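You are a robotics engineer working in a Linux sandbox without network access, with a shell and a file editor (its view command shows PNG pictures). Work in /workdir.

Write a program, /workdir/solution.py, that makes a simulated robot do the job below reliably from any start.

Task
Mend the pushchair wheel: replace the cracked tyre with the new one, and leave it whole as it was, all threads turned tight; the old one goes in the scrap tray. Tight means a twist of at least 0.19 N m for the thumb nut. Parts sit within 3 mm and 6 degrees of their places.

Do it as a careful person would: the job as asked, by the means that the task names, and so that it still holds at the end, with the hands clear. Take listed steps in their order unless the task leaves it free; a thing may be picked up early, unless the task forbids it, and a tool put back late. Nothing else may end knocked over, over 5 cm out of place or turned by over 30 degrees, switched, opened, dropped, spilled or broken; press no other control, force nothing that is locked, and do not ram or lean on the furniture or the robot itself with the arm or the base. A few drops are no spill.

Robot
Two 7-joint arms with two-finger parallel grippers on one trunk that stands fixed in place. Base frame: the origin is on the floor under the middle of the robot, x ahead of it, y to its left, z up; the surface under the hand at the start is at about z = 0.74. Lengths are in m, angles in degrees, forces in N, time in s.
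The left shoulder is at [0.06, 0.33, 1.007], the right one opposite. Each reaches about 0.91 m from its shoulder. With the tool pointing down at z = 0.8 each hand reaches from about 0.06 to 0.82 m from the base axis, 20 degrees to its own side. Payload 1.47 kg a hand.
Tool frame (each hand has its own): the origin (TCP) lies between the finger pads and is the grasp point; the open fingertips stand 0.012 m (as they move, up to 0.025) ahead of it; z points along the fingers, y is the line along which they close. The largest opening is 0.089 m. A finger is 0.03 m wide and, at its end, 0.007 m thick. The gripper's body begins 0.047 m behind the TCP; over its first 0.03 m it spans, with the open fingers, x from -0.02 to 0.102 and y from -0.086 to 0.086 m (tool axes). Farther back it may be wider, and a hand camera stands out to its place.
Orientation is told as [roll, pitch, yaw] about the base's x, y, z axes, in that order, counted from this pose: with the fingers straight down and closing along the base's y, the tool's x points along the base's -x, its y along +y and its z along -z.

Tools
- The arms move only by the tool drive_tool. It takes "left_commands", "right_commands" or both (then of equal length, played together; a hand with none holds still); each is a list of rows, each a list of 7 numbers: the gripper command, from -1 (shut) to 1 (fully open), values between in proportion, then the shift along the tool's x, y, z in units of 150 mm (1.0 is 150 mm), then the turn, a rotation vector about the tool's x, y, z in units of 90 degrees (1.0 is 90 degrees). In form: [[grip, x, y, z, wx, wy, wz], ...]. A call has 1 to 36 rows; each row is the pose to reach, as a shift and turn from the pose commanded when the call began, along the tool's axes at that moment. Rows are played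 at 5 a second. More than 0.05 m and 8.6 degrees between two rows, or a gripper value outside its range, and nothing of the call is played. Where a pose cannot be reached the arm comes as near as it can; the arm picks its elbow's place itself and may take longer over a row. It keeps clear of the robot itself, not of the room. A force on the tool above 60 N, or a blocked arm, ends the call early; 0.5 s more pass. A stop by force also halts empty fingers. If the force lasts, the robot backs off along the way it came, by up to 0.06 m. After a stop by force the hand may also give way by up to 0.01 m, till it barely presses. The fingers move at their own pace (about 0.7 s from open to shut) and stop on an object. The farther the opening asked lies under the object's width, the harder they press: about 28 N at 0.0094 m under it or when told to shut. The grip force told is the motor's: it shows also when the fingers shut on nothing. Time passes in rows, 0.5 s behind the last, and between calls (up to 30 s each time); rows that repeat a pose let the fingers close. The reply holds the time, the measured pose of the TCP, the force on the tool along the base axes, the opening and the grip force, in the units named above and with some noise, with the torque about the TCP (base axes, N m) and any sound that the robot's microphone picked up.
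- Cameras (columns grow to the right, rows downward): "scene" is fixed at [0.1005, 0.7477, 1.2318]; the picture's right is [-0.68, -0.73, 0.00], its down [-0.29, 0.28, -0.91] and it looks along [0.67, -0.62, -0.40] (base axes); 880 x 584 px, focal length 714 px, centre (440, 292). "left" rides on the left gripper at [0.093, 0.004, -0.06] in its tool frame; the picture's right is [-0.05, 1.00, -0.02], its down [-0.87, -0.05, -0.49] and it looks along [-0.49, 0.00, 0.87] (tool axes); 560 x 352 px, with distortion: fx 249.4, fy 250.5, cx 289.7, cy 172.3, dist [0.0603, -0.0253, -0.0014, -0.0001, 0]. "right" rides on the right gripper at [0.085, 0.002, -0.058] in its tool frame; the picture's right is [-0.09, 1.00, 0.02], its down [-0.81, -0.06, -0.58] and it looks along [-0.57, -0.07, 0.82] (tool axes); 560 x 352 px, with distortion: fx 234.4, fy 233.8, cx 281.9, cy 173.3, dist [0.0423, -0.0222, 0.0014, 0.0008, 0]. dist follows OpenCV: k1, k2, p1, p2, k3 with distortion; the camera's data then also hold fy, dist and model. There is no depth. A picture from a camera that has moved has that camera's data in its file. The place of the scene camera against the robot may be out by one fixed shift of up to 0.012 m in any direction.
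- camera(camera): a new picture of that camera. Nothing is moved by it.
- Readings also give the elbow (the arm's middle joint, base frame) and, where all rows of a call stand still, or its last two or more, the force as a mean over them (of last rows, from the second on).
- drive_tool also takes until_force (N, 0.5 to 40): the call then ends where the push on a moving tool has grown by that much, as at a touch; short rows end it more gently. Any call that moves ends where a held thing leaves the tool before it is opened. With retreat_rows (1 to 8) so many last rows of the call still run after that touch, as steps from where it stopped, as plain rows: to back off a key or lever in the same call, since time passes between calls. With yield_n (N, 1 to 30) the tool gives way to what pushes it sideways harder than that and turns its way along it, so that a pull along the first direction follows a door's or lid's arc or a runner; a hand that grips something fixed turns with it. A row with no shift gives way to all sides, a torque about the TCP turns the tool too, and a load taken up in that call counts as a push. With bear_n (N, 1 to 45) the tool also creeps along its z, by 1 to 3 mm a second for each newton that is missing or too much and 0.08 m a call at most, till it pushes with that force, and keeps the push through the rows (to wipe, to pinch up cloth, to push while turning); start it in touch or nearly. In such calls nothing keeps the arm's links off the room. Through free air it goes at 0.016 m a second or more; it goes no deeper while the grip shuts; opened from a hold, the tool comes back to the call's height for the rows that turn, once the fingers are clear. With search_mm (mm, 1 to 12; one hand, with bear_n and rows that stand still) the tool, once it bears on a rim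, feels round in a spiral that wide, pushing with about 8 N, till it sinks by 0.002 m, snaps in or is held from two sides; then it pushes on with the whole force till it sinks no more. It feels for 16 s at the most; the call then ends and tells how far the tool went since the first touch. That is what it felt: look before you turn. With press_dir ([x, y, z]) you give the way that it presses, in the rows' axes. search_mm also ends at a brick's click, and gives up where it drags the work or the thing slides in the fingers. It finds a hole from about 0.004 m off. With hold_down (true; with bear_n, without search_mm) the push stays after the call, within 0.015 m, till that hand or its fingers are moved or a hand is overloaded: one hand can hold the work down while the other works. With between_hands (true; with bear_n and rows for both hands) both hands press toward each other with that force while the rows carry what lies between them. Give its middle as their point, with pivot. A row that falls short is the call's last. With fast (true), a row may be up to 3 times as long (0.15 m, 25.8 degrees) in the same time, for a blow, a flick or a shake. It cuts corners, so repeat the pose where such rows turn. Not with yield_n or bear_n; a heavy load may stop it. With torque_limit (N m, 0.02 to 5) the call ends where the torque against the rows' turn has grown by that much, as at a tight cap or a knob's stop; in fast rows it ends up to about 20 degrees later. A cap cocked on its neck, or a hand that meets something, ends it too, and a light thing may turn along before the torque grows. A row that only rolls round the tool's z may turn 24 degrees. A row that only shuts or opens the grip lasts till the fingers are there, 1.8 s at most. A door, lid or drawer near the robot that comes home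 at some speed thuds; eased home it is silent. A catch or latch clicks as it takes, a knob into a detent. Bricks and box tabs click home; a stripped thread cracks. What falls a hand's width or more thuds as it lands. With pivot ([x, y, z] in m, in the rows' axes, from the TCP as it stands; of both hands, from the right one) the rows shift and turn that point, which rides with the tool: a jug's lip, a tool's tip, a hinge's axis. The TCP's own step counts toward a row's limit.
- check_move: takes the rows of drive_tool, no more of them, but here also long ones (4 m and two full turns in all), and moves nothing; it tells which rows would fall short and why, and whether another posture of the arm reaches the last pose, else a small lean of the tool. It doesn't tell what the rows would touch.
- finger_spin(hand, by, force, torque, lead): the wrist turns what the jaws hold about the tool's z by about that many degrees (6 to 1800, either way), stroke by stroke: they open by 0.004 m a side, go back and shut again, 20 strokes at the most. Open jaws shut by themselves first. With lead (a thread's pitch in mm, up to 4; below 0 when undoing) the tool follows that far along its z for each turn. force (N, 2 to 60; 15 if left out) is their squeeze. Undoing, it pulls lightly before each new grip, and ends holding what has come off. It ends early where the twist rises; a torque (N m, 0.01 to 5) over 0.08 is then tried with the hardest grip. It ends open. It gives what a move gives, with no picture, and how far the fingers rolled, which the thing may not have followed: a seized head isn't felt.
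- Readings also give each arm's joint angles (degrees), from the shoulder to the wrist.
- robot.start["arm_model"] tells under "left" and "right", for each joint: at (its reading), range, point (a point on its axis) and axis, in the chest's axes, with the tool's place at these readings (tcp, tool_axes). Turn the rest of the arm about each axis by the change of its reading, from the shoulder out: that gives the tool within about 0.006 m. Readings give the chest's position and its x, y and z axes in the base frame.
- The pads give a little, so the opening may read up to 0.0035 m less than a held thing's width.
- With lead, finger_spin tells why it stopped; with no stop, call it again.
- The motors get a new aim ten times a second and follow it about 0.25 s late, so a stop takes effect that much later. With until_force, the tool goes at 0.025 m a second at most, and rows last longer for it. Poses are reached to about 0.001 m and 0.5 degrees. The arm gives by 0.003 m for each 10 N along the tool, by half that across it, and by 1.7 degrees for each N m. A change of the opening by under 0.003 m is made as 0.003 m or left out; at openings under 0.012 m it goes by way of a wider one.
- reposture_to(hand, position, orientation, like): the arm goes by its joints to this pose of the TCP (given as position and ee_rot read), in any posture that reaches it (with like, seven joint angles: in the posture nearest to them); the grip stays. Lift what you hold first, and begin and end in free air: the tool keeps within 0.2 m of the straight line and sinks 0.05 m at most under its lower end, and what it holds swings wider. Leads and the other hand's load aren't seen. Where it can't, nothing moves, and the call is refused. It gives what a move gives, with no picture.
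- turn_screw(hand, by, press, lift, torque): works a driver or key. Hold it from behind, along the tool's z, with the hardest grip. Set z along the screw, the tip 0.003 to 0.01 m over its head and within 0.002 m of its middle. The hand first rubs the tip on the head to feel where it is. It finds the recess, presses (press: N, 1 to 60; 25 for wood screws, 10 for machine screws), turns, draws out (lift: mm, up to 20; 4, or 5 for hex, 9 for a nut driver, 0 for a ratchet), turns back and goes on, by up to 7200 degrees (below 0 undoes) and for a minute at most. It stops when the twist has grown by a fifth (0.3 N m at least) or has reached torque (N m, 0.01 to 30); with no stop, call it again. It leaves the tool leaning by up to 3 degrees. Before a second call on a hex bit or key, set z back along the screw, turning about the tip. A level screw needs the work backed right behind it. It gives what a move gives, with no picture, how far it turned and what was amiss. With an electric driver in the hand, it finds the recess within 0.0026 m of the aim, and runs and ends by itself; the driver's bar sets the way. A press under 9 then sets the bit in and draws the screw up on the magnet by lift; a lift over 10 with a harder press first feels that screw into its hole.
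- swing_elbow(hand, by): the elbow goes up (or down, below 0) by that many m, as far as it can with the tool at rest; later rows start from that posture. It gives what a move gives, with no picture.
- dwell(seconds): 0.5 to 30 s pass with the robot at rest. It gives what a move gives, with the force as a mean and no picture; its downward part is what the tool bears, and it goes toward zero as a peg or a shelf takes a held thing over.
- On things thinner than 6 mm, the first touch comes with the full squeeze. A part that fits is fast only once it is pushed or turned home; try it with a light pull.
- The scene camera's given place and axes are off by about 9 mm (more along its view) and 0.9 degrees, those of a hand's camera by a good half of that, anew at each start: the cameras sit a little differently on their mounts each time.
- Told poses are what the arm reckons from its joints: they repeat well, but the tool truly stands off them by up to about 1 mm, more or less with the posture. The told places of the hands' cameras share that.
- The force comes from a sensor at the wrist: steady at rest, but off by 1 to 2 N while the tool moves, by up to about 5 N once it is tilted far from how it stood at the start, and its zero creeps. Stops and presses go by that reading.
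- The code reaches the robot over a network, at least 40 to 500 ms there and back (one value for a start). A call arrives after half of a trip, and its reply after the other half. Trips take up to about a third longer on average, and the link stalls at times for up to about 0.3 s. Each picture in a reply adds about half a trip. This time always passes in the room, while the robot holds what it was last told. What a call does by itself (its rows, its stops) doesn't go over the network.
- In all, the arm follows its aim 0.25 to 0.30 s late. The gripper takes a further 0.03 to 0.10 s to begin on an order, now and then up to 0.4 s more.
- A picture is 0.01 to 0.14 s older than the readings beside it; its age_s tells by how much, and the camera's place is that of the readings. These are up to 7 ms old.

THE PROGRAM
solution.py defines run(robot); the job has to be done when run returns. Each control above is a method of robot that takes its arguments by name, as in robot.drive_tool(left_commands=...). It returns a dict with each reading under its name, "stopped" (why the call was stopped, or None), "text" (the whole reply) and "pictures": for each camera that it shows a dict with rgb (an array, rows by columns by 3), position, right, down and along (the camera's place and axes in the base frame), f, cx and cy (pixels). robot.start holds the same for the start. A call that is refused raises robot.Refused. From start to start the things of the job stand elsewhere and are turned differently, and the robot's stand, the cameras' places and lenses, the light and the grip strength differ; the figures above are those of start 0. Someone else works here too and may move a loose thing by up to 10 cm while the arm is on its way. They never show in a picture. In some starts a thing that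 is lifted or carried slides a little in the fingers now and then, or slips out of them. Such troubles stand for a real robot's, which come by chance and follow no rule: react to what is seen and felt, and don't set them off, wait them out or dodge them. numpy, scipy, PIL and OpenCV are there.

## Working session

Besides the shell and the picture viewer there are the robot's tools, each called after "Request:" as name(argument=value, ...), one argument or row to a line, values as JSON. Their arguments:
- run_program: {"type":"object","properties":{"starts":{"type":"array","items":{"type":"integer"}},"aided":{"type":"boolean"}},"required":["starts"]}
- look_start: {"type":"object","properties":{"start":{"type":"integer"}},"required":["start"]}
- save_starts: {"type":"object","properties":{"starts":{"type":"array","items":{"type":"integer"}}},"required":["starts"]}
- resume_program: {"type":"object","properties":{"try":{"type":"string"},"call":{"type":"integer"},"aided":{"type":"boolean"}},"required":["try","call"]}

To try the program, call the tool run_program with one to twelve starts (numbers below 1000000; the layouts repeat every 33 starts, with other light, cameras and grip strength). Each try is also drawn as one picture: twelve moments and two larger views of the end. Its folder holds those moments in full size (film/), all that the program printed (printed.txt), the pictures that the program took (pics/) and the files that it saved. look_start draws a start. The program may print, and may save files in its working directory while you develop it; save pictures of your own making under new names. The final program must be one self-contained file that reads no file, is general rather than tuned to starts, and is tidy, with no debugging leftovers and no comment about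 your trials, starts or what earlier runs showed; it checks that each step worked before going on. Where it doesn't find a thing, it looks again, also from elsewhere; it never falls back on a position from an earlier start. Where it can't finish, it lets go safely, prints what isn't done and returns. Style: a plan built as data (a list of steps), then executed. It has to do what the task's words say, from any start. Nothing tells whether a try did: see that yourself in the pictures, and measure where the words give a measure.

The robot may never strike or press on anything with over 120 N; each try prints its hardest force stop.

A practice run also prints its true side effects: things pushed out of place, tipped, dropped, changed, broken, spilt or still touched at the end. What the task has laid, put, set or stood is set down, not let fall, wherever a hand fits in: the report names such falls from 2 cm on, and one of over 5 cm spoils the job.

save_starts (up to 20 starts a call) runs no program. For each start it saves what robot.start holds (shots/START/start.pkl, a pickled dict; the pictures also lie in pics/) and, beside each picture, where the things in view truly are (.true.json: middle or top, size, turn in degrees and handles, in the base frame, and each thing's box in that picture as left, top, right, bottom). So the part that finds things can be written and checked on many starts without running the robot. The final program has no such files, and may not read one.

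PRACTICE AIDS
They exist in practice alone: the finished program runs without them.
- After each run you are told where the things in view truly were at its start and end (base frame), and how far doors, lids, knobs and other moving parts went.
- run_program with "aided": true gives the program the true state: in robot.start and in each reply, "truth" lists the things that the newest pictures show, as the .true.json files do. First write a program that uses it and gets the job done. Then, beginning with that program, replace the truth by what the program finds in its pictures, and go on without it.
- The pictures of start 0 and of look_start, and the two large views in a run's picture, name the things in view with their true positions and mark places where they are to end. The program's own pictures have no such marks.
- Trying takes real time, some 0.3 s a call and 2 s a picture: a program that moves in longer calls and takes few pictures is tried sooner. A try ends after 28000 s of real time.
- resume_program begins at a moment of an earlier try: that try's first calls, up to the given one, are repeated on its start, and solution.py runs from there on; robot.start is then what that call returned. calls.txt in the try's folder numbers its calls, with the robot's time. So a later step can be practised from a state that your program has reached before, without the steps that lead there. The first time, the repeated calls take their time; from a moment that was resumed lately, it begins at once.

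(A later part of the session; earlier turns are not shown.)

```bash
cd /workdir && sed -n 520,1050p solution.py
```

```text
    for axes, places in zip(attitudes, np.broadcast_to(feet, (len(attitudes), *np.shape(feet)[-2:]))):
        places = where_coloured(view, mask, places, shape.face @ axes.T) if colour else places
        places = places[np.abs(view.facing(places, axes)) > EDGE_ON]
        tiles = np.floor(places[:, :2] / 0.05) @ [1, 1000]
        for tile in (places[tiles == number] for number in np.unique(tiles)):
            points, tangents = (v[::stride] @ axes.T for v in shape.contour((view.position - tile.mean(0)) @ axes))
            edges = sample(directions, view.project(tile[:, None] + points), cv2.BORDER_CONSTANT)
            scores = (edges * doubled(view.normals(tile.mean(0) + points, tangents))).sum(-1).mean(-1)
            likely.append(Sighting(scores.max(), tile[scores.argmax()], axes))
    likely.sort(key=lambda sighting: -sighting.share)
    return best_of(fit_pose(view, shape, foot, axes, slack, frame, spans)
                   for score, foot, axes in likely[:kept] if score > 0.12)


def best_of(sightings):
    return max(sightings, key=lambda sighting: sighting.share, default=UNSEEN)


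def spoke_angle(views, foot):
    """The bearing of the outer rim's six spokes, from the edges that run out from its middle."""
    points = np.concatenate([ring(radius, 0.02, 240) for radius in np.arange(0.024, 0.044, 0.002)])
    wave, total = np.exp(6j * np.arctan2(points[:, 1], points[:, 0])), 0
    for view in views:
        light = sample(view.channels, view.project(foot + points))[:, 0].reshape(-1, 240)
        edges = np.minimum(np.abs(np.roll(light, 1, 1) - np.roll(light, -1, 1)), 12).ravel()
        seen = view.shows(foot + points) & (ray_radii(points, view.position - foot, 0.018, 0.072)[0] > 0.022)
        total += (edges[seen] - edges[seen].mean()) @ wave[seen] if seen.any() else 0
    return float(np.degrees(np.angle(total)) / 6)


class TableMap:
    """Where pictures show bare table, apart from the known (foot, radius) things, and where clutter."""

    PITCH = 0.01

    def __init__(self, views, middle, known):
        self.cells = level_grid(middle, 0.5, self.PITCH)
        side = int(np.sqrt(len(self.cells)))
        taken = np.any([apart(self.cells, foot) < radius for foot, radius in known], axis=0)
        bare, odd = np.zeros((2, side, side), bool)
        for view in views:
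            colours = sample(cv2.GaussianBlur(view.rgb, (0, 0), 1.5), view.project(self.cells)) + 1
            light, tint = np.log(colours.sum(-1)), colours / colours.sum(-1, keepdims=True)
            seen = view.shows(self.cells)
            usual = seen & ~taken & (apart(self.cells, middle) < 0.3) & (self.cells[:, 0] < middle[0])
            unusual = seen & ~taken & ((np.linalg.norm(tint - np.median(tint[usual], 0), axis=-1) > 0.035)
                                       | (np.abs(light - np.median(light[usual])) > 0.55))
            odd |= binary_opening(unusual.reshape(side, side), np.ones((2, 2))) & ~bare
            bare |= seen.reshape(side, side) & ~odd
        self.room = self.PITCH * distance_transform_edt(bare).ravel()
        heights = np.minimum(0.015 + 1.5 * self.PITCH * distance_transform_edt(odd)[odd], 0.27)
        self.clutter = self.cells[odd.ravel()] + heights[:, None] * UP


# ---------------------------------------------------------------- the things

AXLE_TOP = 0.124
STAND = np.array([  # upright drums round it: along the fork, beside it, top, radius and bottom
    *((along, 0, 0.013, 0.046, -1) for along in np.linspace(0.004, 0.087, 6)),  # the plate
    *((*corner, 0.013, 0.015, -1) for corner in product((-0.029, 0.12), (-0.033, 0.033))),
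    (0.112, 0, 0.055, 0.035, -1),  # the swivel
    (0, 0, 0.058, 0.055, 0.04),  # the inner rim
    (0, 0, AXLE_TOP, 0.012, -1)])
THREAD_PITCH_MM = 1.5
TRAY_FLOOR = 0.004
CAP_WALL = 0.0318  # its height without the dome

RED = dict(hue=(-28, 24), saturation=(0.45, 1), value=(0.1, 1))
ORANGE = dict(hue=(5, 42), saturation=(0.5, 1), value=(0.2, 1))
BRASS = dict(hue=(20, 70), saturation=(0.4, 1))
GREY = dict(saturation=(0, 0.42), value=(0.12, 1))
BLACK = dict(value=(0, 0.32))


@dataclass(frozen=True, eq=False)
class Part:
    name: str
    shape: Round
    colour: dict
    radius: float
    height: float
    seat: float  # of its foot over the table, on the finished wheel
    width: float  # between the fingers that hold it
    opening: float  # of the fingers that go round it
    depth: float  # of its foot under the TCP
    offset: float = 0.0  # of its axis beside the TCP: a tyre is taken by its wall
    entry: float = AXLE_TOP  # of its foot over the table, where it begins to slide on
    proud: float = 0.0  # over its seat, until it is turned or pressed home

    @property
    def large(self):
        return self.radius > 0.05

    def droop(self, axes):
        """How far its lowest point lies under its foot in this attitude."""
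        return self.radius * np.hypot(*axes[:2, 2]) + self.height * max(-axes[2, 2], 0.0)


def bush(radius, height):
    return Round(((radius + 0.0053) / 2, height), [(r, z) for r in (radius, 0.0053) for z in (0, height)],
                 drums=[(radius, 0, height)])


CAP_SHAPE = Round((0.012, 0.016), [(0.02, 0), (0.02, CAP_WALL)], drums=[(0.02, 0, CAP_WALL)])
RIM_SHAPE = Round((0.035, 0.018), [(0.055, 0.018), (0.0135, 0.032), (0.0053, 0.032)], drums=[(0.0135, 0.018, 0.032)])
RIM_LIP_SHAPE = Round((0.035, 0.018), [(0.045, 0.032)])  # shows when it lies upside down
TYRE_SHAPE = Round((0.061, 0.028), [(0.05, 0.0013), (0.05, 0.028)], bore=(0.05, 0.0013, 0.028),
                   tread=(0.0575, 0.015, 0.0156))
WHEEL_SHAPE = Round((0.012, 0.129), [(0.055, 0.078), (0.02, 0.095), (0.02, 0.1268)],
                    drums=[(0.02, 0.095, 0.1268), (0.055, 0.06, 0.078)], tread=(0.0575, 0.015, 0.0596))
FLANGE_SHAPE = Round((0.035, 0.078), [(0.055, 0.078)], drums=[(0.022, 0.092, 0.132)])
TRAY_SHAPE = Square(0.0993, 0.018, 0.0272)

CAP = Part("hub cap", CAP_SHAPE, RED, 0.02, 0.036, seat=0.095, width=0.0395, opening=0.06, depth=0.028, proud=0.002)
NUT = Part("thumb nut", bush(0.0148, 0.014), BRASS, 0.015, 0.014, seat=0.102, width=0.0285, opening=0.045,
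           depth=0.027, proud=0.009)
SPACER = Part("spacer", bush(0.011, 0.01), GREY, 0.011, 0.01, seat=0.092, width=0.0215, opening=0.04, depth=0.0275)
RIM = Part("outer rim", RIM_SHAPE, GREY, 0.055, 0.032, seat=0.06, width=0.027, opening=0.042, depth=0.0485)
OLD_TYRE, NEW_TYRE = (Part(name, TYRE_SHAPE, colour, 0.072, 0.03, seat=0.044, width=0.0215, opening=0.04,
                           depth=0.0475, offset=0.0588, entry=0.058)
                      for name, colour in (("cracked tyre", GREY), ("new tyre", BLACK)))


# ---------------------------------------------------------------- the work

TOLD_TABLE = 0.74
TRAVEL_HEIGHT = 0.185
BETWEEN_ARMS = (0.36, 0.0)
LOOKOUTS = list(product((0.42, 0.65), (-0.35, 0.0, 0.35)))  # from where the table is searched for a lost part
ASIDE, ASIDE_HEIGHT = (0.3, 0.0, 0.0), 0.5  # where an idle hand waits: from its shoulder, and over the table
WORKING_TURN = -60  # of the hand against the arm's bearing: the camera is then on the robot's side
SURE, FAIR = 0.6, 0.45  # the share of a contour that has to lie on edges: anywhere, and in a known place
TOPPLED = 45  # the lean from which on a part has to be stood up again
LYING, PROPPED = ([tipped(toward, by) for toward in range(0, 360, 15)] for by in (90, 48))
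PITCHES = (-22, 48)  # between which the hand keeps clear of the table
LEANS = ((-22, PITCHES[0]), (22, PITCHES[1]))  # the hand's least and greatest roll and pitch
LEANING_REACH = 0.085  # what leaning the hand adds to the reach
ROUGH = [0.01, 0.01, 0.01, 0, 0, 0]  # the slack of a first fit
TIGHT = 0.3  # N m
UNSURE_LEVELS = (-0.016, -0.008, 0.0, 0.008, 0.016)  # to try while the table and the cameras are not measured

Choice = namedtuple("Choice", "place angles drawback", defaults=[0.0])  # of a pose for the hand


class Hold(namedtuple("Hold", "part foot axes")):
    """How a part sits in the fingers, in the tool's axes."""

    @property
    def by_faces(self):
        return abs(self.axes[1, 2]) > 0.7

    def fits(self, gap):
        """Whether fingers that have shut to this gap hold the part, and nothing with it."""
        expected = self.part.height if self.by_faces else self.part.width
        return abs(gap - expected) < 0.005 and gap < 2 * self.part.radius + 0.0007


class Job:
    """What is known of the work, and the skills that the plan calls. Each step may be begun again."""

    def __init__(self, robot):
        self.robot = robot
        readings = dict(robot.start)
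        self.arms = [Arm(robot, side, readings) for side in SHOULDERS]
        self.main = self.arm = self.arms[0]
        self.hub = np.array([0.55, 0.0, TOLD_TABLE])  # where the axle meets the table
        self.map = self.tray = self.spokes = None
        self.fork = UPRIGHT  # the axes of the stand
        self.as_taken = None  # the hold that each look at the held part starts from, so that errors don't add up
        self.fallen = None  # a part that has slipped out and has not been set down since
        self.poses = {}
        self.failed_grasps = []
        self.rim_overturned = False

    # ------------------------------------------------------------ getting about

    @property
    def table(self):
        return self.hub[2]

    @property
    def hold(self):
        return self.arm.hold

    @property
    def travel_level(self):
        hanging = self.hold.foot[2] + self.hold.part.droop(self.held_pose()[1]) if self.hold else 0.0
        return self.table + max(TRAVEL_HEIGHT, AXLE_TOP + 0.011 + hanging)

    def partner(self, arm):
        return next(other for other in self.arms if other is not arm)

    def rise(self):
        """Lifts the hand over everything on the table. Empty fingers first back out the way they point."""
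        arm = self.arm
        if arm.aim[2] < self.table + 0.06 and not self.hold and np.hypot(*arm.aim_angles[:2]) > 5:
            arm.move(arm.aim - 0.06 * arm.axes[:, 2], step=0.01)
        if arm.aim[2] < self.travel_level - 0.003:
            arm.move(at_height(arm.aim, self.travel_level), step=0.01 if self.hold else 0.025)

    def travel(self, place, angles, gap=None):
        """Goes up, over everything on the table, and down to a pose."""
        arm, step = self.arm, 0.03 if self.hold else 0.04
        self.rise()
        arm.raise_elbow()
        way = [at_height(place, max(place[2], self.travel_level)), place]
        swing = HAND_LENGTH * np.radians(max(np.hypot(*leaning[:2]) for leaning in (arm.aim_angles, angles)))
        if swing > 0.01:
            # The wrist of a leaning hand swings out as the hand turns, which takes reach to spare.
            arm.move(arm.drawn_in(arm.aim, swing + 0.008), step=step)
            way.insert(0, arm.drawn_in(way[0], swing + 0.008))
        arm.move(*way, angles=angles, gap=gap, step=step, rest=1)

    def hover(self, place, height, turn):
        """Holds the hand over a place, or as near to that as it reaches."""
        place = self.arm.nearest_reached(at_height(place, self.table + height))
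        self.travel(place, [0, 0, self.arm.azimuth(place) + turn])

    def stand_aside(self, arm):
        """Lifts a hand high in front of its own shoulder, where its elbow keeps clear of the walls too."""
        self.arm = arm
        self.hover(arm.shoulder + ASIDE, ASIDE_HEIGHT, np.clip(arm.yaw - arm.azimuth(arm.aim), -340, -20))

    def work_with(self, arm):
        if arm is not self.arm:
            self.stand_aside(self.arm)
            self.arm = arm

    def begin_with(self, arm):
        self.stand_aside(self.partner(arm))
        self.main = self.arm = arm

    # ------------------------------------------------------------ looking

    def look(self):
        arm = self.arm
        picture = self.robot.camera(camera=arm.side)["pictures"][arm.side]
        return View(picture, (arm.place, arm.axes, arm.gap), arm.mount)

    def views_of(self, place, height, spread, first_turn=WORKING_TURN):
        """Pictures of a place, each from somewhere else."""
        limit = max(abs(place[1]), 0.36)
        for turn, aside, higher in ((first_turn, 0, 0), (-20, 1, 0), (-110, -1, 0),
                                    (-190, 0, 0.05), (-270, 0, 0.05), (-350, 0, 0.08)):
            self.hover([place[0], np.clip(place[1] + aside * spread, -limit, limit)], height + higher, turn)
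            yield self.look()

    def on_wheel(self, part):
        """Whether the axle runs through the part."""
        foot = self.poses[part].foot
        return apart(foot, self.hub) < max(0.012, 0.85 * part.offset) and foot[2] > self.table + 0.02

    def on_table(self, part):
        _, foot, axes = self.poses[part]
        return abs(foot[2] - self.table) < 0.003 and lean(axes) < 8 and not self.in_tray(foot, -part.radius / 2)

    def seated(self, part, proud):
        _, foot, axes = self.poses[part]
        return (self.on_wheel(part) and apart(foot, self.hub) < 0.003 and lean(axes) < 4
                and foot[2] < self.table + part.seat + proud + 0.0025 and not (part is RIM and self.rim_overturned))

    def in_tray(self, places, margin):
        return np.abs((places - self.tray.foot) @ self.tray.axes)[..., :2].max(-1) < 0.1 - margin

    def spot_on_axle(self, view, part):
        feet = self.hub + np.arange(part.seat - 0.002, part.entry + 0.004, 0.001)[:, None] * UP
        shape = replace(part.shape, drums=[*part.shape.drums, (0.0056, 0, AXLE_TOP - part.seat)])
        if not part.offset:
            return best_of(search(view, shape, part.colour, levels, [0.0003, 0.0003, 0.005, 0.01, 0.01, 0])
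                           for levels in np.split(feet, [5]))
        tilts = [UPRIGHT] + [tipped(toward, 6) for toward in range(0, 360, 45)]
        return search(view, shape, part.colour, self.possible(part, feet), [0.003, 0.003, 0.005, 0.1, 0.1, 0], tilts)

    def possible(self, part, feet):
        """The feet within reach at which a part would neither be sunk in wheel or table, nor be its twin."""
        spare = np.max([arm.spare_reach(feet, self.table + TRAVEL_HEIGHT) for arm in self.arms], axis=0)
        lowest = self.table + np.where(apart(feet, self.hub) > 0.05, -0.005, part.seat - 0.009)
        feet = feet[(feet[:, 2] > lowest) & (spare + part.offset > -LEANING_REACH)]
        for other, pose in self.poses.items():
            if other is not part and other.shape is part.shape:
                feet = feet[apart(feet, pose.foot) > 0.03]
        return feet

    def ground(self, view, part, reach):
        """A fine grid on the table and the tray's floor, where the part would show and be large enough."""
        feet = self.possible(part, level_grid(at_height(self.poses[part].foot, self.table), reach, 0.002))
        feet = feet[np.linalg.norm(feet - view.position, axis=-1) < 38 * part.radius]
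        feet = feet[ray_radii(feet - self.hub, view.position - self.hub, 0.0, 0.06)[0] > 0.055]
        feet[self.in_tray(feet, 0.0), 2] += TRAY_FLOOR
        return feet

    def spot_standing(self, view, part, reach, least=SURE):
        feet = self.ground(view, part, reach)
        on_table = search(view, part.shape, part.colour, feet, [0.005, 0.005, 0.0003, 0, 0, 0])
        return best_of(seen for seen, bar in ((on_table, least), (self.spot_on_axle(view, part), FAIR))
                       if seen.share > bar)

    def spot_again(self, view, part, pose):
        slack = [0.003, 0.003, 0.05 * part.radius, 0.03, 0.03, 0.05 * (lean(pose.axes) > TOPPLED)]
        seen = fit_pose(view, part.shape, pose.foot, pose.axes, slack)
        return seen if seen.share > FAIR else UNSEEN

    def spot_leaning(self, view, part, reach):
        """Seeks a large part that rests on something: gently tipped anywhere, or propped against the wheel."""
        middle = at_height(self.poses[part].foot, self.table)
        near = self.possible(part, level_grid(middle, reach, 0.006, np.arange(0, 0.11, 0.02)))
        gentle = [tipped(toward, by) for by, each in ((0, 360), (15, 60), (30, 30)) for toward in range(0, 360, each)]
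        steep = [tipped(toward, by) for by in (40, 55, 70) for toward in range(0, 360, 15)]
        at_wheel = [level_grid(self.hub + 0.08 * heading(bearing(axes[:, 2])), 0.036, 0.006,
                               part.droop(axes) + np.array([-0.008, 0.003, 0.014])) for axes in steep]
        sightings = [search(view, part.shape, part.colour, feet, [0.02] * 3 + [0.3, 0.3, 0.1], attitudes, coarse=True)
                     for feet, attitudes in ((near, gentle), (at_wheel, steep))]
        return best_of(seen for seen in sightings if seen.share > FAIR and len(self.possible(part, seen.foot[None])))

    def spot_lying(self, view, part, reach):
        feet = self.ground(view, part, reach) + part.radius * UP
        seen = search(view, part.shape, part.colour, feet, [0.005, 0.005, 0.0005, 0, 0, 0.2], LYING)
        return seen if seen.share > SURE else UNSEEN

    def spot_propped(self, view, part, reach):
        feet = self.ground(view, part, reach) + part.droop(PROPPED[0]) * UP
        seen = search(view, part.shape, part.colour, feet, [0.005, 0.005, 0.001, 0.05, 0.05, 0.2], PROPPED)
        return seen if seen.share > SURE + 0.2 else UNSEEN

    def spot_on_rim(self, view, part, _):
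        feet = level_grid(self.hub, 0.06, 0.0015, (0.078,))
        feet = feet[np.abs(apart(feet, self.hub) - 0.04) < 0.02]
        attitudes = LYING[::2] + [UPRIGHT] + [tipped(toward, 15) for toward in range(0, 360, 60)]
        seen = best_of(search(view, part.shape, part.colour, feet + part.droop(axes) * UP,
                              [0.005, 0.005, 0.002] + [0.1] * 3, [axes]) for axes in attitudes)
        return seen if seen.share > SURE + 0.1 else UNSEEN

    def tell_ends(self, view, seen):
        """The cap's outline is much the same either way round, but its open end is darker than its lip."""
        share, foot, axes = seen
        facing = view.facing(foot + CAP_WALL / 2 * axes[:, 2], axes)
        if abs(facing) < EDGE_ON:
            return UNSEEN
        end = foot + CAP_WALL * axes[:, 2] * (facing > 0)
        inside, lip = (np.median(sample(view.rgb, view.project(end + ring(radius, 0, 24) @ axes.T))[:, 0])
                       for radius in (0.008, 0.0185))
        if (inside < 0.8 * lip) != (facing > 0):
            return seen
        length = np.interp(abs(axes[2, 2]), [0, 1], [CAP_WALL, CAP.height])
        return Sighting(share, foot + length * axes[:, 2], axes * [1, -1, -1])

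    def note(self, part, seen):
        """Keeps a sighting; how a round part is turned about its axis is carried over from before."""
        tilt = tipped(bearing(seen.axes[:, 2]), lean(seen.axes))
        self.poses[part] = seen._replace(axes=tilt @ spun(bearing(self.poses[part].axes[:, 0])))

    def confirmed(self, part, seen):
        """Whether a part is where it was expected, or else shows in its new place from another side as well."""
        if self.poses[part].share and np.linalg.norm(seen.foot - self.poses[part].foot) < 0.015:
            return True
        first = self.arm.yaw - self.arm.azimuth(self.arm.aim)
        for turn in (turn for turn in (-20, -110, -200, -290) if abs(turn - first) > 35):
            self.hover(seen.foot - 0.06 * heading(self.arm.azimuth(seen.foot) + turn), 0.225, turn)
            view = self.look()
            again = self.spot_again(view, part, seen)
            if again.share > SURE and abs(view.facing(seen.foot, seen.axes)) > EDGE_ON:
                return apart(again.foot, seen.foot) < 0.002 + part.radius / 10
        return False

    def locate(self, part):
        fallen_ways = [self.spot_leaning] if part.large else [self.spot_lying, self.spot_propped, self.spot_on_rim]
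        last = self.poses[part].foot
        lookouts = [last, *sorted(LOOKOUTS, key=lambda place: apart(place, last))[:3]]
        for place, reach, height in [(last, 0.13, TRAVEL_HEIGHT)] + [(place, 0.45, 0.23) for place in lookouts]:
            for view in self.views_of(place, height, reach / 2):
                for spot in (self.spot_standing, *fallen_ways):
                    seen = spot(view, part, reach)
                    if seen.share and part is CAP and apart(seen.foot, self.hub) > 0.005:
                        seen = self.tell_ends(view, seen)
                    if seen.share and self.confirmed(part, seen):
                        self.note(part, seen)
                        return self.inspect_rim(view) if part is RIM else None
        raise Trouble(f"the {part.name} is not to be seen")

    def inspect_rim(self, view):
        """Notes which face of the outer rim is up, and how its spokes are turned."""
        share, foot, axes = self.poses[RIM]
        self.rim_overturned = fit_pose(view, RIM_LIP_SHAPE, foot, axes, [0.002] * 3 + [0.05] * 3).share > 0.65
        turn = wrap(spoke_angle([view], foot) - self.spokes - bearing(axes[:, 0]), 60)
        self.poses[RIM] = Sighting(share, foot, axes @ spun(turn))

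    def spot_tray(self, view, middle, reach):
        """Returns whether the tray shows, and notes its place if that is a new one."""
        if self.hold:
            view.tyre_in_hand = self.held_pose()
            again = fit_pose(view, TRAY_SHAPE, *self.tray[1:], [0.002, 0.002, 0.001, 0, 0, 0.02])
            if again.share > SURE + 0.1 and apart(again.foot, self.tray.foot) < 0.005:
                return True
        attitudes = [spun(angle) for angle in range(0, 90, 5)]
        feet = level_grid(at_height(middle, self.table), reach, 0.004)
        slack = [0.01, 0.01, 0.001 if self.arm.mount.any() else 0.01, 0, 0, 0.1]
        seen = search(view, TRAY_SHAPE, ORANGE, feet, slack, attitudes)
        if seen.share > SURE + 0.1:
            self.tray = seen._replace(foot=at_height(seen.foot, self.table))
        return seen.share > SURE + 0.1

    def locate_tray(self):
        if not any(self.spot_tray(view, self.tray.foot, 0.15) for view in self.views_of(self.tray.foot, 0.24, 0.1)):
            raise Trouble("the scrap tray is not to be seen")

    def calibrate(self, shape, colour, crisp_shape, foot):
        """Sees a round thing from all sides, which tells both its foot and how the camera sits on the hand."""
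        self.hover(foot, 0.215, -40)
        views = []
        for height, turns in ((0.215, (-40, -160, -280)), (0.16, (-280, -160, -40))):
            for turn in turns:
                place = self.arm.nearest_reached(at_height(foot, self.table + height))
                self.arm.move(place, angles=[0, 0, self.arm.azimuth(foot) + turn], gap=FULL_GAP, rest=2)
                views.append(self.look())
        feet = level_grid(foot, 0.03, 0.0015, np.arange(-0.016, 0.017, 0.004))
        sightings = [search(view, shape, colour, feet, ROUGH) for view in views]
        if sum(seen.share > 0.5 for seen in sightings) < 4:
            raise Trouble("the hand's camera does not show the work clearly")
        start = at_height(np.mean([seen.foot for seen in sightings if seen.share > 0.5], axis=0), foot[2])
        numbers, share = match_contours(views, crisp_shape, lambda n: (start + [n[0], n[1], 0], UPRIGHT),
                                        [0.01] * 2 + [0.005] * 3 + [0.01] * 3, FAR, mount_of=lambda n: n[2:])
        if share < SURE:
            raise Trouble("the hand camera's pictures do not agree")
        self.arm.mount = numbers[2:]
        return start + [numbers[0], numbers[1], 0], views

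    # ------------------------------------------------------------ making room

    def obstacles(self, but=None):
        """Upright drums round all that stands on the table."""
        drums = [(*(self.hub + self.fork @ top), radius, self.table + bottom) for *top, radius, bottom in STAND]
        drums += [(*(self.tray.foot + self.tray.axes @ point), 0.003, 0) for point in TRAY_SHAPE.points]
        drums += [(*(foot + max(part.shape.circles)[1] * UP), part.radius, foot[2] * self.on_wheel(part))
                  for part, (_, foot, _) in self.poses.items() if part is not but]
        return np.array(drums + [(*point, 0.006, 0) for point in self.map.clutter])

    def yaws(self, place):
        """The yaws that the wrist allows at a place."""
        return self.arm.azimuth(place) + np.arange(-350, 0, 10)

    def roomiest(self, part, choices):
        """The place and angles that leave the hand most room while it handles this part."""
        drums, underside = self.obstacles(but=part), hand_underside(part.opening)
        drums = drums[apart(drums, choices[0].place) < 0.33]
        if self.hold and self.askew(90):
            # The part will be picked up once more, with the hand leaning the other way.
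            underside = np.vstack([underside, underside @ turned(np.radians([0, np.ptp(PITCHES), 0]))])

        def cost(choice):
            place, angles, drawback = choice
            room = room_at(place + underside @ tool_axes(angles).T, drums)
            spare = self.arm.spare_reach(place, self.travel_level)
            at_wrist = self.arm.spare_leaning(place, angles, self.travel_level)
            cramped = (np.maximum(0.015 - room, 0) ** 2).sum() + max(0.002 - room.min(), 0) + max(0.006 - at_wrist, 0)
            twisted = abs(angles[2] - self.arm.azimuth(place) - WORKING_TURN)
            failures = sum(apart(place, where) < 0.015 and np.abs(wrap(how - angles)).max() < 20
                           for where, how in self.failed_grasps)
            stretched = 10 * max(0.1 - spare, 0) + 300 * max(0.01 - spare, 0)
            return drawback + 1e4 * cramped + twisted / 200 + stretched + 40 * failures

        return min(choices, key=cost)[:2]

    def roomiest_yaw(self, foot):
        return self.roomiest(self.hold.part, [Choice(*self.hand_pose(foot, yaw)) for yaw in self.yaws(foot)])[1][2]

    def free_spot(self, radius, arms, but=None):
        """A bare place near the wheel, well within reach, with room for the fingers round it."""
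        cells, drums = self.map.cells, self.obstacles(but)
        usable = (self.map.room > radius) & (apart(cells, self.hub) < 0.4) & ~self.in_tray(cells, 0.0)
        cells, room = cells[usable], self.map.room[usable]
        room = np.minimum(room + 0.015, (apart(cells[:, None], drums) - drums[:, 3]).min(1)) - radius
        spare = np.min([arm.spare_reach(cells, self.table + TRAVEL_HEIGHT) for arm in arms], axis=0)
        far = apart(cells, self.hub)
        merit = 8 * np.minimum(room, 0.05) + 2 * np.minimum(spare, 0.11) - np.abs(far - 0.16)
        merit[(room < 0.012) | (spare < -radius / 2)] = -np.inf
        if not np.isfinite(merit).any():
            raise Trouble("there is no room on the table")
        return at_height(cells[merit.argmax()], self.table)

    # ------------------------------------------------------------ handling

    def held_pose(self, hold=None):
        _, foot, axes = hold or self.hold
        return self.arm.place + self.arm.axes @ foot, self.arm.axes @ axes

    def hold_of(self, part, seen):
        return Hold(part, (seen.foot - self.arm.place) @ self.arm.axes, self.arm.axes.T @ seen.axes)

    def leaned(self, place, angles):
        """The hand's angles, leaned so as to bring the wrist nearer where the arm would else fall short."""
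        lack = np.clip(0.01 - self.arm.spare_leaning(place, angles, self.travel_level), 0, 0.1)
        return angles - np.degrees(1.15 * lack / HAND_LENGTH) * heading(self.arm.azimuth(place) + 90 - angles[2])

    def hand_pose(self, foot, yaw, righted=True):
        """Where the hand has to be for the held part to stand on this place, as nearly upright as it can."""
        def place_for(angles):
            axes = tool_axes(angles)
            return foot + self.hold.part.droop(axes @ self.hold.axes) * UP - axes @ self.hold.foot

        x, y, z = TOOL_DOWN @ self.hold.axes[:, 2] if righted and not self.hold.by_faces else UP
        level = [*np.clip(np.degrees([np.arcsin(y), -np.arctan2(x, z)]), *LEANS), yaw]
        leaned = self.leaned(place_for(level), level)
        return place_for(leaned), leaned

    def askew(self, by=12):
        return lean(TOOL_DOWN @ self.hold.axes) > by

    def gripping(self, part):
        return self.arm.gap > 0.35 * part.width and self.arm.read("finger_force") > 5

    def require_grip(self):
        if not self.gripping(self.hold.part):
            raise Trouble(f"the {self.hold.part.name} has slipped out of the fingers")

    def require_straight(self, within=12):
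        """Puts a part down again, to be taken anew, unless it is seen to sit straight in the fingers."""
        if not self.check_hold() or self.askew(within):
            name = self.hold.part.name
            self.park()
            raise Trouble(f"the {name} sat askew in the fingers")

    def check_hold(self):
        """Sees how the part sits in the fingers now. Returns whether that could be made out."""
        self.require_grip()
        part, view, frame = self.hold.part, self.look(), self.arm.axes
        foot, axes = self.held_pose(self.as_taken)
        slack = [0.004, 0.001, 0.004, 0.1, 0.1, 0] if part.offset else [0.0007, 0.0002, 0.004, 0.01, 0.04, 0]
        seen = fit_pose(view, part.shape, foot, axes, slack, frame)
        shifts = np.array([*product(range(-10, 11), [0], range(-10 if part.large else -3, 17))]) / 1000 @ frame.T
        sags = (-8, -4, 0, 4, 8) if part.offset else (0,)
        turns = np.radians([(sag, swing, 0) for sag in sags for swing in range(-30, 31, 5)]) @ frame.T
```

```bash
cd /workdir && sed -n 1050,1590p solution.py
```

```text
        turns = np.radians([(sag, swing, 0) for sag in sags for swing in range(-30, 31, 5)]) @ frame.T
        colour = {} if part.offset else part.colour  # too much of a tyre is outside the picture to go by that
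        for enough, wider in ((0.8, 1), (FAIR, 2)):
            if seen.share < enough and (part.large or not self.askew(TOPPLED)):
                slid = search(view, part.shape, colour, foot + wider * shifts, slack, turned(wider * turns) @ axes,
                              frame, coarse=wider > 1)
                if slid.share > FAIR and slid.share > seen.share + 0.08 + 7 * np.linalg.norm(slid.foot - foot):
                    seen, self.as_taken = slid, self.hold_of(part, slid)
        if seen.share > FAIR:
            self.arm.hold = self.hold_of(part, seen)
        return seen.share > FAIR

    def straight_grasps(self, part):
        """The hand's poses that take a part along its axis, or as nearly so as the hand can lean."""
        def place_for(side, angles):
            _, across, along = tool_axes(angles).T
            return pads - side * unit(across - (across @ axis) * axis) - PAD_DEPTH * along

        _, foot, axes = self.poses[part]
        toward, tilt = bearing(axes[:, 2]), lean(axes) if lean(axes) > 4 else 0.0
        axis = tipped(toward, tilt)[:, 2]
        deeper = 0.006 if part.large and tilt > 10 else 0.0
        pads = foot + axis * (part.depth - PAD_DEPTH - deeper)
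        for yaw, side in product(self.yaws(foot), {part.offset, -part.offset}):
            x, y, z = tipped(toward - yaw, tilt)[:, 2]
            aligned = [*np.clip(np.degrees([-np.arcsin(y), np.arctan2(x, z)]), *LEANS), yaw]
            leaned = self.leaned(place_for(side, aligned), aligned)
            crooked = 100 * (1 + tool_axes(aligned)[:, 2] @ axis) + 0.3 * abs(leaned[0] - aligned[0])
            yield Choice(place_for(side, leaned), leaned, crooked)

    def slanted_grasps(self, part):
        """The hand's poses that reach under the wheel, or take a toppled part.

        That is best held across its width, to be tipped upright. By its faces it can only be moved into the open.
        """
        _, foot, axes = self.poses[part]
        yaws, middle = self.yaws(foot), foot + part.height / 2 * axes[:, 2]
        if TOPPLED < lean(axes) < 180 - TOPPLED:
            yaws = yaws.mean() + wrap(bearing(axes[:, 2]) + np.arange(0, 360, 90) - yaws.mean())
        for pitch, yaw in product((PITCHES[0], 0, 20, 40), yaws):
            across, closing, along = tool_axes([0, pitch, yaw]).T
            level = foot[2] - part.droop(axes) + 0.002 + 0.015 * abs(across[2]) - tip_length(part.width) * along[2]
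            wrong_end = part is CAP and heading(yaw) @ axes[:, 2] > 0.5
            yield Choice(middle + along * (level - middle[2]) / along[2], [0, pitch, yaw],
                         5 + pitch / 20 + 5 * wrong_end + 15 * abs(closing @ axes[:, 2]))

    def grasps(self, part):
        """The hand's poses that get the part between the pads; a small one may sit near their edge."""
        def pinches(choice):
            x, _, z = (foot + part.height / 2 * axes[:, 2] - choice.place) @ tool_axes(choice.angles)
            return abs(x) < 0.012 and z < tip_length(part.width) + 0.0015

        _, foot, axes = self.poses[part]
        upright = part.large or lean(axes) < TOPPLED
        centred = list(self.straight_grasps(part)) if upright else []
        if part.large or self.on_wheel(part) and upright:
            return centred
        shifted = (Choice(place + shift * heading(angles[2]), angles, drawback + 400 * abs(shift))
                   for place, angles, drawback in (*centred, *self.slanted_grasps(part))
                   for shift in (0, -0.008, 0.008, -0.014, 0.014))
        return list(filter(pinches, shifted))

    def hidden(self, part, view):
        """Whether a small part that is off the axle lies behind something in this view."""
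        sight = np.linspace(self.poses[part].foot + part.height * UP, view.position, 40)
        return not (part.large or self.on_wheel(part)) and room_at(sight, self.obstacles(but=part)).min() < 0.008

    def reach_for(self, part):
        """Sets the open fingers round a part, looking again on the way down."""
        arm, before = self.arm, self.poses[part]
        place, angles = self.roomiest(part, self.grasps(part))
        self.failed_grasps.append((place, np.array(angles)))
        along = tool_axes(angles)[:, 2]
        straight = along @ before.axes[:, 2] < -0.98
        back = -along * (part.height + tip_length(part.opening) - part.depth + 0.01 if straight else 0.06)
        self.travel(at_height(place + back, self.travel_level), angles, part.opening)
        if arm.feel_down(place + back, 8, step=0.02):
            raise Trouble(f"the hand met something on the way to the {part.name}")
        arm.move()
        self.look_closely(part)
        _, foot, axes = self.poses[part]
        place = place + foot - before.foot
        arm.move(place + back, place, step=0.004, until_force=4)
        if np.linalg.norm(arm.place - place) > 0.0035:
            raise Trouble(f"the fingers met something on the way to the {part.name}")
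        if not self.on_wheel(part):
            view = self.look()
            seen = fit_pose(view, part.shape, foot, axes, [0.002] * 3 + [0] * 3)
            if seen.share < 0.4 and not self.hidden(part, view):
                raise Trouble(f"the {part.name} is not between the fingers")

    def look_closely(self, part):
        """Makes sure that a part is still in its place, and refines that."""
        view, before = self.look(), self.poses[part]
        if self.on_table(part) or self.seated(part, part.proud):
            seen = self.spot_standing(view, part, 0.01, FAIR)
        else:
            seen = self.spot_again(view, part, before)
        if seen.share and np.linalg.norm(seen.foot - before.foot) < 0.008:
            self.note(part, seen)
        elif not self.hidden(part, view):
            self.poses[part] = before._replace(share=0.0)
            raise Trouble(f"the {part.name} is no longer where it was")
        if self.seated(part, 0.0) and not part.offset:
            self.note(part, seen._replace(foot=self.hub + part.seat * UP))

    def pick(self, part):
        """Takes a part from where it was last seen, and lifts it."""
        arm = self.arm
        self.reach_for(part)
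        in_hand = (self.poses[part].foot - arm.place) @ arm.axes
        if part is NUT and self.on_wheel(NUT):
            self.unscrew()
        else:
            arm.move(gap=0)
        hold = Hold(part, in_hand, arm.axes.T @ self.poses[part].axes)
        hold.foot[1] = np.copysign(part.height / 2 if hold.by_faces else part.offset, in_hand[1])
        if not self.gripping(part) or not hold.fits(arm.gap):
            raise Trouble(f"the fingers did not get hold of the {part.name}")
        arm.hold = self.as_taken = hold
        start, angles = arm.aim, arm.aim_angles
        if not self.work_free(part):
            self.require_grip()
            arm.move(start, angles=angles, step=0.004, until_force=20)
            self.release()
            raise Trouble(f"the {part.name} caught on something")
        self.rise()
        self.check_hold()
        self.failed_grasps.clear()

    def work_free(self, part):
        """Eases a part away from the wheel, so that it can be lifted straight up. Returns whether it came."""
        arm, (_, foot, axes), way, angles = self.arm, self.poses[part], [], None
        if part.offset and self.seated(part, 0.0):
            # A tyre that rubs on the inner rim drags it along. The axle would then stop the last, sideways leg.
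            outward = heading(bearing(arm.aim - foot))
            way = [arm.aim + out * outward + up * UP for out, up in ((0.0007, 0), (0.0007, 0.034), (0.02, 0.034))]
        elif part.offset and self.on_wheel(part):
            # One that hangs on the axle hooks under the inner rim, until it is swung level about its high side.
            toward = bearing(axes[:, 2])
            level = foot + part.offset * (UPRIGHT - tipped(toward, lean(axes))) @ heading(toward)
            *way, angles = self.hand_pose(at_height(level, max(level[2], self.table + part.entry)), arm.yaw)
        elif foot[2] < self.table + 0.04 and apart(foot, self.hub) < part.radius + 0.075:
            outward = (part.radius + 0.09 - apart(foot, self.hub)) * heading(bearing(foot - self.hub))
            way = [arm.aim + 0.005 * UP, arm.aim + 0.005 * UP + outward]
        return not way or not arm.move(*way, angles=angles, step=0.0015, until_force=8)

    def follow_nut(self):
        """Sets the open fingers level with the nut, wherever it stands on its thread."""
        seen = self.spot_on_axle(self.look(), NUT)
        if seen.share > SURE:
            self.poses[NUT] = seen
        self.arm.move(at_height(self.hub, self.poses[NUT].foot[2] + NUT.depth),
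                      angles=[0, 0, self.arm.yaw], gap=NUT.opening, step=0.005)

    def unscrew(self):
        for by, force in [(360, 60)] + [(1800, 40)] * 6:
            if not self.seated(NUT, NUT.proud - 0.004):
                # A nut that was let go at the very end of its thread catches there until it is turned forward.
                self.arm.spin(by=150, force=20, lead=THREAD_PITCH_MM)
            if "come off" in self.arm.spin(by=-by, force=force, lead=-THREAD_PITCH_MM):
                return
            self.follow_nut()
        raise Trouble("the thumb nut does not come off")

    def release(self):
        part = self.hold.part
        self.poses[part] = Sighting(1.0, *self.held_pose())
        self.arm.move(gap=self.arm.gap + 0.014)
        self.arm.hold, self.fallen, self.arm.caution = None, None, 0.0
        self.rise()

    def carry(self, foot, yaw):
        place, angles = self.hand_pose(foot, yaw, righted=not self.askew())
        self.travel(at_height(place, self.travel_level), angles)

    def lower(self, foot, yaw):
        place, angles = self.hand_pose(foot, yaw, righted=not self.askew())
        self.arm.move(at_height(place, self.arm.aim[2]), angles=angles)
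        if self.arm.feel_down(place, 8, step=0.02):
            self.require_grip()
            self.avoid(foot)
        self.arm.move()

    def avoid(self, foot):
        if apart(foot, self.hub) > 0.05:
            self.map.clutter = np.vstack([self.map.clutter, at_height(foot, self.table + 0.03)])
        raise Trouble(f"the {self.hold.part.name} met something on its way down")

    def set_down(self, foot, watch=lambda: None):
        """Stands the held part on a free place; watch looks at that place on the way down."""
        yaw = self.roomiest_yaw(foot)
        self.carry(foot, yaw)
        self.check_hold()
        watch()
        self.lower(foot + 0.04 * UP, yaw)
        watch()
        known = self.check_hold()
        place, angles = self.hand_pose(foot, yaw)
        blocked = self.arm.move(place + 0.03 * UP, angles=angles, until_force=8)
        touched = blocked or self.arm.feel_down(place - 0.025 * UP)
        self.require_grip()
        if not touched:
            raise Trouble(f"the {self.hold.part.name} did not meet the table")
        if known and self.arm.place[2] > place[2] + 0.012:
            self.avoid(foot)
        self.release()

    def park(self, *also_for):
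        part = self.hold.part
        self.set_down(self.free_spot(0.072 if self.askew(TOPPLED) else part.radius, [self.arm, *also_for], but=part))
        self.locate(part)

    def take(self, part, carrier):
        """Gets a part into this arm's hand; one out of its reach is handed over by way of the table."""
        if not self.hold:
            arm, foot = carrier if self.on_table(part) else self.main, self.poses[part].foot
            self.pick_with(arm if self.on_wheel(part) else self.arm_for(foot, arm, part.offset), part)
        if part is RIM and self.rim_overturned:
            self.turn_over()
        if self.arm is not carrier:
            self.park(carrier)
            self.pick_with(carrier, part)

    def empty_tray(self):
        """Takes the cracked tyre out again, so that the fingers get at a part that has fallen in beside it."""
        self.locate(OLD_TYRE)
        self.pick_with(self.arm_for(self.tray.foot, self.main, OLD_TYRE.offset), OLD_TYRE)
        self.park()

    def turn_over(self):
        """Passes the rim to the other hand, which takes it by its other boss and so brings its other face up."""
        def place_for(arm, back):
            return middle + (RIM.depth - RIM.height / 2 + back) * np.sign(arm.shoulder * [0, 1, 0])

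        def roll_inward(arm, *stages):
            for roll in stages:
                place = place_for(arm, 0.05 + HAND_LENGTH * (1 - np.sin(np.radians(roll))))
                arm.move(place, angles=[roll * np.sign(arm.shoulder[1]), 0, -180])
                arm.raise_elbow()

        self.require_straight(5)
        giver, taker, middle = self.arm, self.partner(self.arm), np.array([0.48, 0, self.table + 0.33])
        for arm, gap in ((taker, RIM.opening), (giver, None)):
            self.arm = arm
            self.travel(place_for(arm, 0.3), [0, 0, -180], gap)
            roll_inward(arm, 30, 60, 90)
        giver.move(place_for(giver, 0), rest=1)
        foot, axes = self.held_pose()
        middle = foot + RIM.height / 2 * axes[:, 2]
        taker.move(place_for(taker, 0.03), place_for(taker, 0), step=0.004, until_force=5)
        taker.move(gap=0)
        if abs(taker.gap - RIM.width) < 0.004:
            giver.hold, taker.hold = None, Hold(RIM, RIM.depth * UP, TOOL_DOWN)
            self.arm, self.as_taken, self.rim_overturned = taker, taker.hold, False
        holder, empty = self.arm, self.partner(self.arm)
        empty.move(gap=RIM.opening)
        for arm in (empty, holder):
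            roll_inward(arm, 90, 60, 30, 0)
            self.stand_aside(arm)
        if self.rim_overturned:
            raise Trouble("the other hand did not get hold of the outer rim")

    def arm_for(self, foot, preferred, overhang):
        """An arm that comes within this overhang of a place, if possible hardly leaning its hand."""
        for least, arm in product((-0.01, -LEANING_REACH), (preferred, self.partner(preferred))):
            if arm.spare_reach(foot, self.table + TRAVEL_HEIGHT) + overhang > least:
                return arm
        raise Trouble("neither arm reaches far enough")

    def pick_with(self, arm, part):
        if arm is not self.arm:
            self.work_with(arm)
            if self.on_table(part) and not arm.mount.any():
                self.calibrate(part.shape, part.colour, part.shape, self.poses[part].foot)
            self.locate(part)
        if self.failed_grasps and self.in_tray(self.poses[part].foot, -0.03):
            self.locate_tray()
        self.pick(part)

    def put_on(self):
        """Slides the held part over the axle, turned as it was, and feels for the way in if it catches."""
        arm, part = self.arm, self.hold.part
        seat = self.hub + (part.seat + part.proud) * UP
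        yaw = self.roomiest_yaw(seat)
        if part in (RIM, SPACER, CAP):
            azimuth = arm.azimuth(self.hub)
            turn = wrap(180 - azimuth - bearing((TOOL_DOWN @ self.hold.axes)[:, 0])) - 180
            yaw = azimuth + np.clip(turn, -355, -5)
        if not self.askew():
            self.carry(seat, yaw)
        self.require_straight()
        self.lower(self.hub + (part.entry + 0.008) * UP, yaw)
        self.require_straight()
        home = self.hand_pose(seat, yaw)[0]
        arm.move(at_height(home, arm.aim[2]), angles=self.hand_pose(seat, yaw)[1])
        arm.feel_down(home - 0.005 * UP)
        self.require_grip()
        highest = home[2] + (0.008 if part is CAP else 0.004)
        if arm.place[2] > highest:
            arm.move(rest=2, bear_n=6, search_mm=5)
            self.require_grip()
        if arm.place[2] > highest:
            self.lift_clear()
            self.let_go()
            raise Trouble(f"the {part.name} did not slide on")
        self.release()

    # ------------------------------------------------------------ the plan's steps

    def find_wheel(self):
        def spot_wheel(view):
            return search(view, WHEEL_SHAPE, RED, level_grid(self.hub, 0.55, 0.0025, UNSURE_LEVELS), ROUGH)

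        wheel = best_of(spot_wheel(View(picture)) for picture in self.robot.start["pictures"].values())
        for arm in self.arms:
            if wheel.share < SURE:
                self.begin_with(arm)
                ahead = self.hub + [-0.1, arm.shoulder[1] / 2, 0]
                wheel = next((seen for seen in map(spot_wheel, self.views_of(ahead, 0.33, 0.15))
                              if seen.share > SURE), UNSEEN)
        if wheel.share < SURE:
            raise Trouble("the wheel is not to be seen")
        self.hub = at_height(wheel.foot, TOLD_TABLE)
        self.begin_with(min(self.arms, key=lambda arm: apart(arm.shoulder, self.hub)))

    def survey(self):
        """Finds the new tyre, the tray and the bare parts of the table, and the wheel again."""
        views, wheel, tyre = [], UNSEEN, UNSEEN
        feet = level_grid(self.hub, 0.48, 0.003, UNSURE_LEVELS)
        for view in self.views_of(self.hub - 0.18 * heading(self.arm.azimuth(self.hub)), 0.36, 0.18, -10):
            views.append(view)
            wheel = best_of([wheel, search(view, WHEEL_SHAPE, RED, feet[apart(feet, self.hub) < 0.1], ROUGH)])
            tyre = best_of([tyre, search(view, TYRE_SHAPE, BLACK, feet[apart(feet, self.hub) > 0.1], ROUGH)])
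            self.spot_tray(view, self.hub, 0.5)
            if self.tray and min(wheel.share, tyre.share) > SURE:
                self.hub, self.poses[NEW_TYRE] = at_height(wheel.foot, self.table), tyre
                known = [(self.hub, 0.11), (tyre.foot, 0.1), (self.tray.foot, 0.165)]
                self.hover(BETWEEN_ARMS, 0.36, -10)
                self.map = TableMap([views[0], self.look()], self.hub, known)
                return
        raise Trouble("the wheel, the new tyre and the scrap tray are not all to be seen")

    def feel_table(self):
        spot = self.free_spot(0.02, [self.arm]) + tip_length(0) * UP
        self.travel(spot + 0.03 * UP, [0, 0, self.arm.azimuth(spot) + WORKING_TURN], gap=0)
        heights = []
        for _ in range(2):
            if not self.arm.feel_down(spot - 0.03 * UP):
                raise Trouble("the fingers did not meet the table")
            heights.append(self.arm.place[2] - tip_length(0))
            self.arm.move(self.arm.aim + 0.008 * UP)
        if np.ptp(heights) > 0.0015:
            raise Trouble("two touches of the table disagree")
        self.hub = at_height(self.hub, np.mean(heights))
        self.poses[NEW_TYRE] = self.poses[NEW_TYRE]._replace(foot=at_height(self.poses[NEW_TYRE].foot, self.table))

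    def measure_axle(self):
        self.hub, views = self.calibrate(WHEEL_SHAPE, RED, FLANGE_SHAPE, self.hub)
        self.spokes = spoke_angle(views, self.hub + RIM.seat * UP)
        self.fork = max((spun(self.spokes + between) for between in range(30, 360, 60)),
                        key=lambda axes: np.sum(apart(self.map.clutter, self.hub + 0.125 * axes[:, 0]) < 0.02))
        for part in (CAP, NUT, SPACER, RIM, OLD_TYRE):
            self.poses[part] = Sighting(1.0, self.hub + part.seat * UP, UPRIGHT)

    def set_aside(self, part):
        if not self.hold:
            self.locate(part)
            if self.on_table(part):
                return
        self.take(part, self.main)
        self.park()
        if not self.on_table(part):
            raise Trouble(f"the {part.name} does not stand on the table")

    def scrap(self, part):
        def scrapped():
            self.locate(part)
            return self.in_tray(self.poses[part].foot, 0.065)

        def watch_tray():
            if self.spot_tray(self.look(), goal, 0.13) and apart(self.tray.foot, goal) > 0.012:
                raise Trouble("the scrap tray is no longer where it was")

        if not self.hold:
            self.locate_tray()
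            if scrapped() and part is not self.fallen:
                return
        self.take(part, self.arm_for(self.tray.foot, self.main, part.offset))
        self.locate_tray()
        goal = at_height(self.tray.foot, self.table + TRAY_FLOOR)
        self.set_down(goal, watch_tray)
        self.locate_tray()
        if not scrapped():
            raise Trouble(f"the {part.name} does not lie in the tray")

    def mount(self, part):
        if self.hold and self.hold.part is not part:
            self.park()
        if not self.hold:
            self.work_with(self.main)
            self.locate(part)
            if self.seated(part, part.proud) and not (part.large and part is self.fallen):
                return
            if self.failed_grasps and all(self.in_tray(self.poses[each].foot, 0.0) for each in (part, OLD_TYRE)):
                self.empty_tray()
        self.take(part, self.main)
        self.put_on()
        self.locate(part)
        if not self.seated(part, part.proud):
            raise Trouble(f"the {part.name} does not sit in its place")

    def align_rim(self):
        """Fits the outer rim, and turns it in its seat if its spokes do not stand as they did."""
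        self.mount(RIM)
        error = wrap(bearing(self.poses[RIM].axes[:, 0]), 60)
        if abs(error) > 3:
            self.reach_for(RIM)
            self.arm.move(gap=0)
            self.arm.move(angles=self.arm.aim_angles - [0, 0, error], rest=1)
            self.arm.move(gap=RIM.opening)
            self.mount(RIM)

    def tighten(self):
        arm = self.main
        self.mount(NUT)
        level = self.poses[NUT].foot[2] + NUT.depth
        self.travel(at_height(self.hub, level), [0, 0, arm.azimuth(self.hub) + WORKING_TURN], NUT.opening)
        for _ in range(8):
            stopped = arm.spin(by=1800, force=20, lead=THREAD_PITCH_MM, torque=TIGHT)
            self.follow_nut()
            if "twist" in stopped:
                break
        if not self.seated(NUT, 0.0):
            self.set_aside(NUT)
            raise Trouble("the thumb nut did not run down to its seat")
        if "twist" not in arm.spin(by=40, force=20, lead=THREAD_PITCH_MM, torque=TIGHT):
            raise Trouble("the thumb nut does not resist a second twist")
        self.rise()

    def press_cap(self):
        arm = self.main
        self.mount(CAP)
        top = self.hub + (CAP.seat + CAP.height + tip_length(0)) * UP
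        for force, step in ((28, 0.002), (40, 0.003)):
            if not arm.last_heard("snap"):
                self.travel(top + 0.01 * UP, [0, 0, arm.azimuth(self.hub) + WORKING_TURN], gap=0)
                arm.feel_down(top - 0.05 * UP, force, step)
                self.rise()
        arm.move(gap=CAP.opening)
        self.locate(CAP)
        if not arm.last_heard("snap") or not self.seated(CAP, 0.0):
            self.set_aside(CAP)
            raise Trouble("the hub cap did not snap home")

    def withdraw(self):
        self.stand_aside(self.arm)

    # ------------------------------------------------------------ after a trouble

    def lift_clear(self):
        """Lifts the hand: with the part if that is still held and comes freely, else with open fingers."""
        arm = self.arm = next((arm for arm in self.arms if arm.hold), self.arm)
        above = at_height(arm.aim, max(arm.aim[2], self.travel_level))
        if arm.hold and (not self.gripping(arm.hold.part) or arm.move(above, until_force=20)):
            self.poses[arm.hold.part] = Sighting(0.0, *self.held_pose())
            arm.hold, self.fallen = None, arm.hold.part
        if not arm.hold and arm.grip == -1:
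            arm.move(gap=max(arm.gap + 0.012, 0.04))
        self.rise()

    def sort_arms(self):
        """Gives both arms their usual posture, and stands the idle one aside."""
        worker = self.arm if self.hold else self.main
        for arm in (self.partner(worker), worker):
            if arm.contorted and arm.place[2] > self.travel_level - 0.02:
                arm.reposture(at_height(arm.shoulder + ASIDE, self.table + ASIDE_HEIGHT), WORKING_TURN)
        self.stand_aside(self.partner(worker))
        self.arm = worker

    def let_go(self):
        if self.hold:
            self.set_down(self.free_spot(self.hold.part.radius, [self.arm], but=self.hold.part))


# ---------------------------------------------------------------- the plan

PLAN = [
    ("find the wheel", Job.find_wheel),
    ("look over the table", Job.survey),
    ("feel the table's height", Job.feel_table),
    ("measure where the axle is", Job.measure_axle),
    ("measure where the scrap tray is", Job.locate_tray),
    ("pull the hub cap off", Job.set_aside, CAP),
    ("unscrew the thumb nut", Job.set_aside, NUT),
    ("take the spacer off", Job.set_aside, SPACER),
    ("take the outer rim off", Job.set_aside, RIM),
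    ("put the cracked tyre in the scrap tray", Job.scrap, OLD_TYRE),
    ("fit the new tyre", Job.mount, NEW_TYRE),
    ("fit the outer rim, turned as it was", Job.align_rim),
    ("fit the spacer", Job.mount, SPACER),
    ("fit the thumb nut and turn it tight", Job.tighten),
    ("fit the hub cap and press it home", Job.press_cap),
    ("see that the cracked tyre is still in the tray", Job.scrap, OLD_TYRE),
    ("take the hands clear", Job.withdraw),
]
AFTER_TROUBLE = [("lift the hand clear", Job.lift_clear), ("sort the arms out", Job.sort_arms)]
GIVING_UP = [("put down what is held", Job.let_go), ("take the hands clear", Job.withdraw)]
TRIES = 10


def attempt(job, title, action, *arguments):
    """Runs one action. Returns whether it worked."""
    try:
        action(job, *arguments)
        return True
    except (Trouble, job.robot.Refused) as trouble:
        print(f"Trying to {title}: {trouble}")
        return False


def persist(job, step):
    for _ in range(TRIES):
        if attempt(job, *step):
            return True
        for remedy in AFTER_TROUBLE:
            attempt(job, *remedy)
    return False


def run(robot):
    job = Job(robot)
    for number, step in enumerate(PLAN):
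        if not persist(job, step):
            for last_step in GIVING_UP:
                persist(job, last_step)
            print("Not done:", "; ".join(title for title, *_ in PLAN[number:]))
            return
    print("The wheel is mended, and the cracked tyre lies in the scrap tray.")
```

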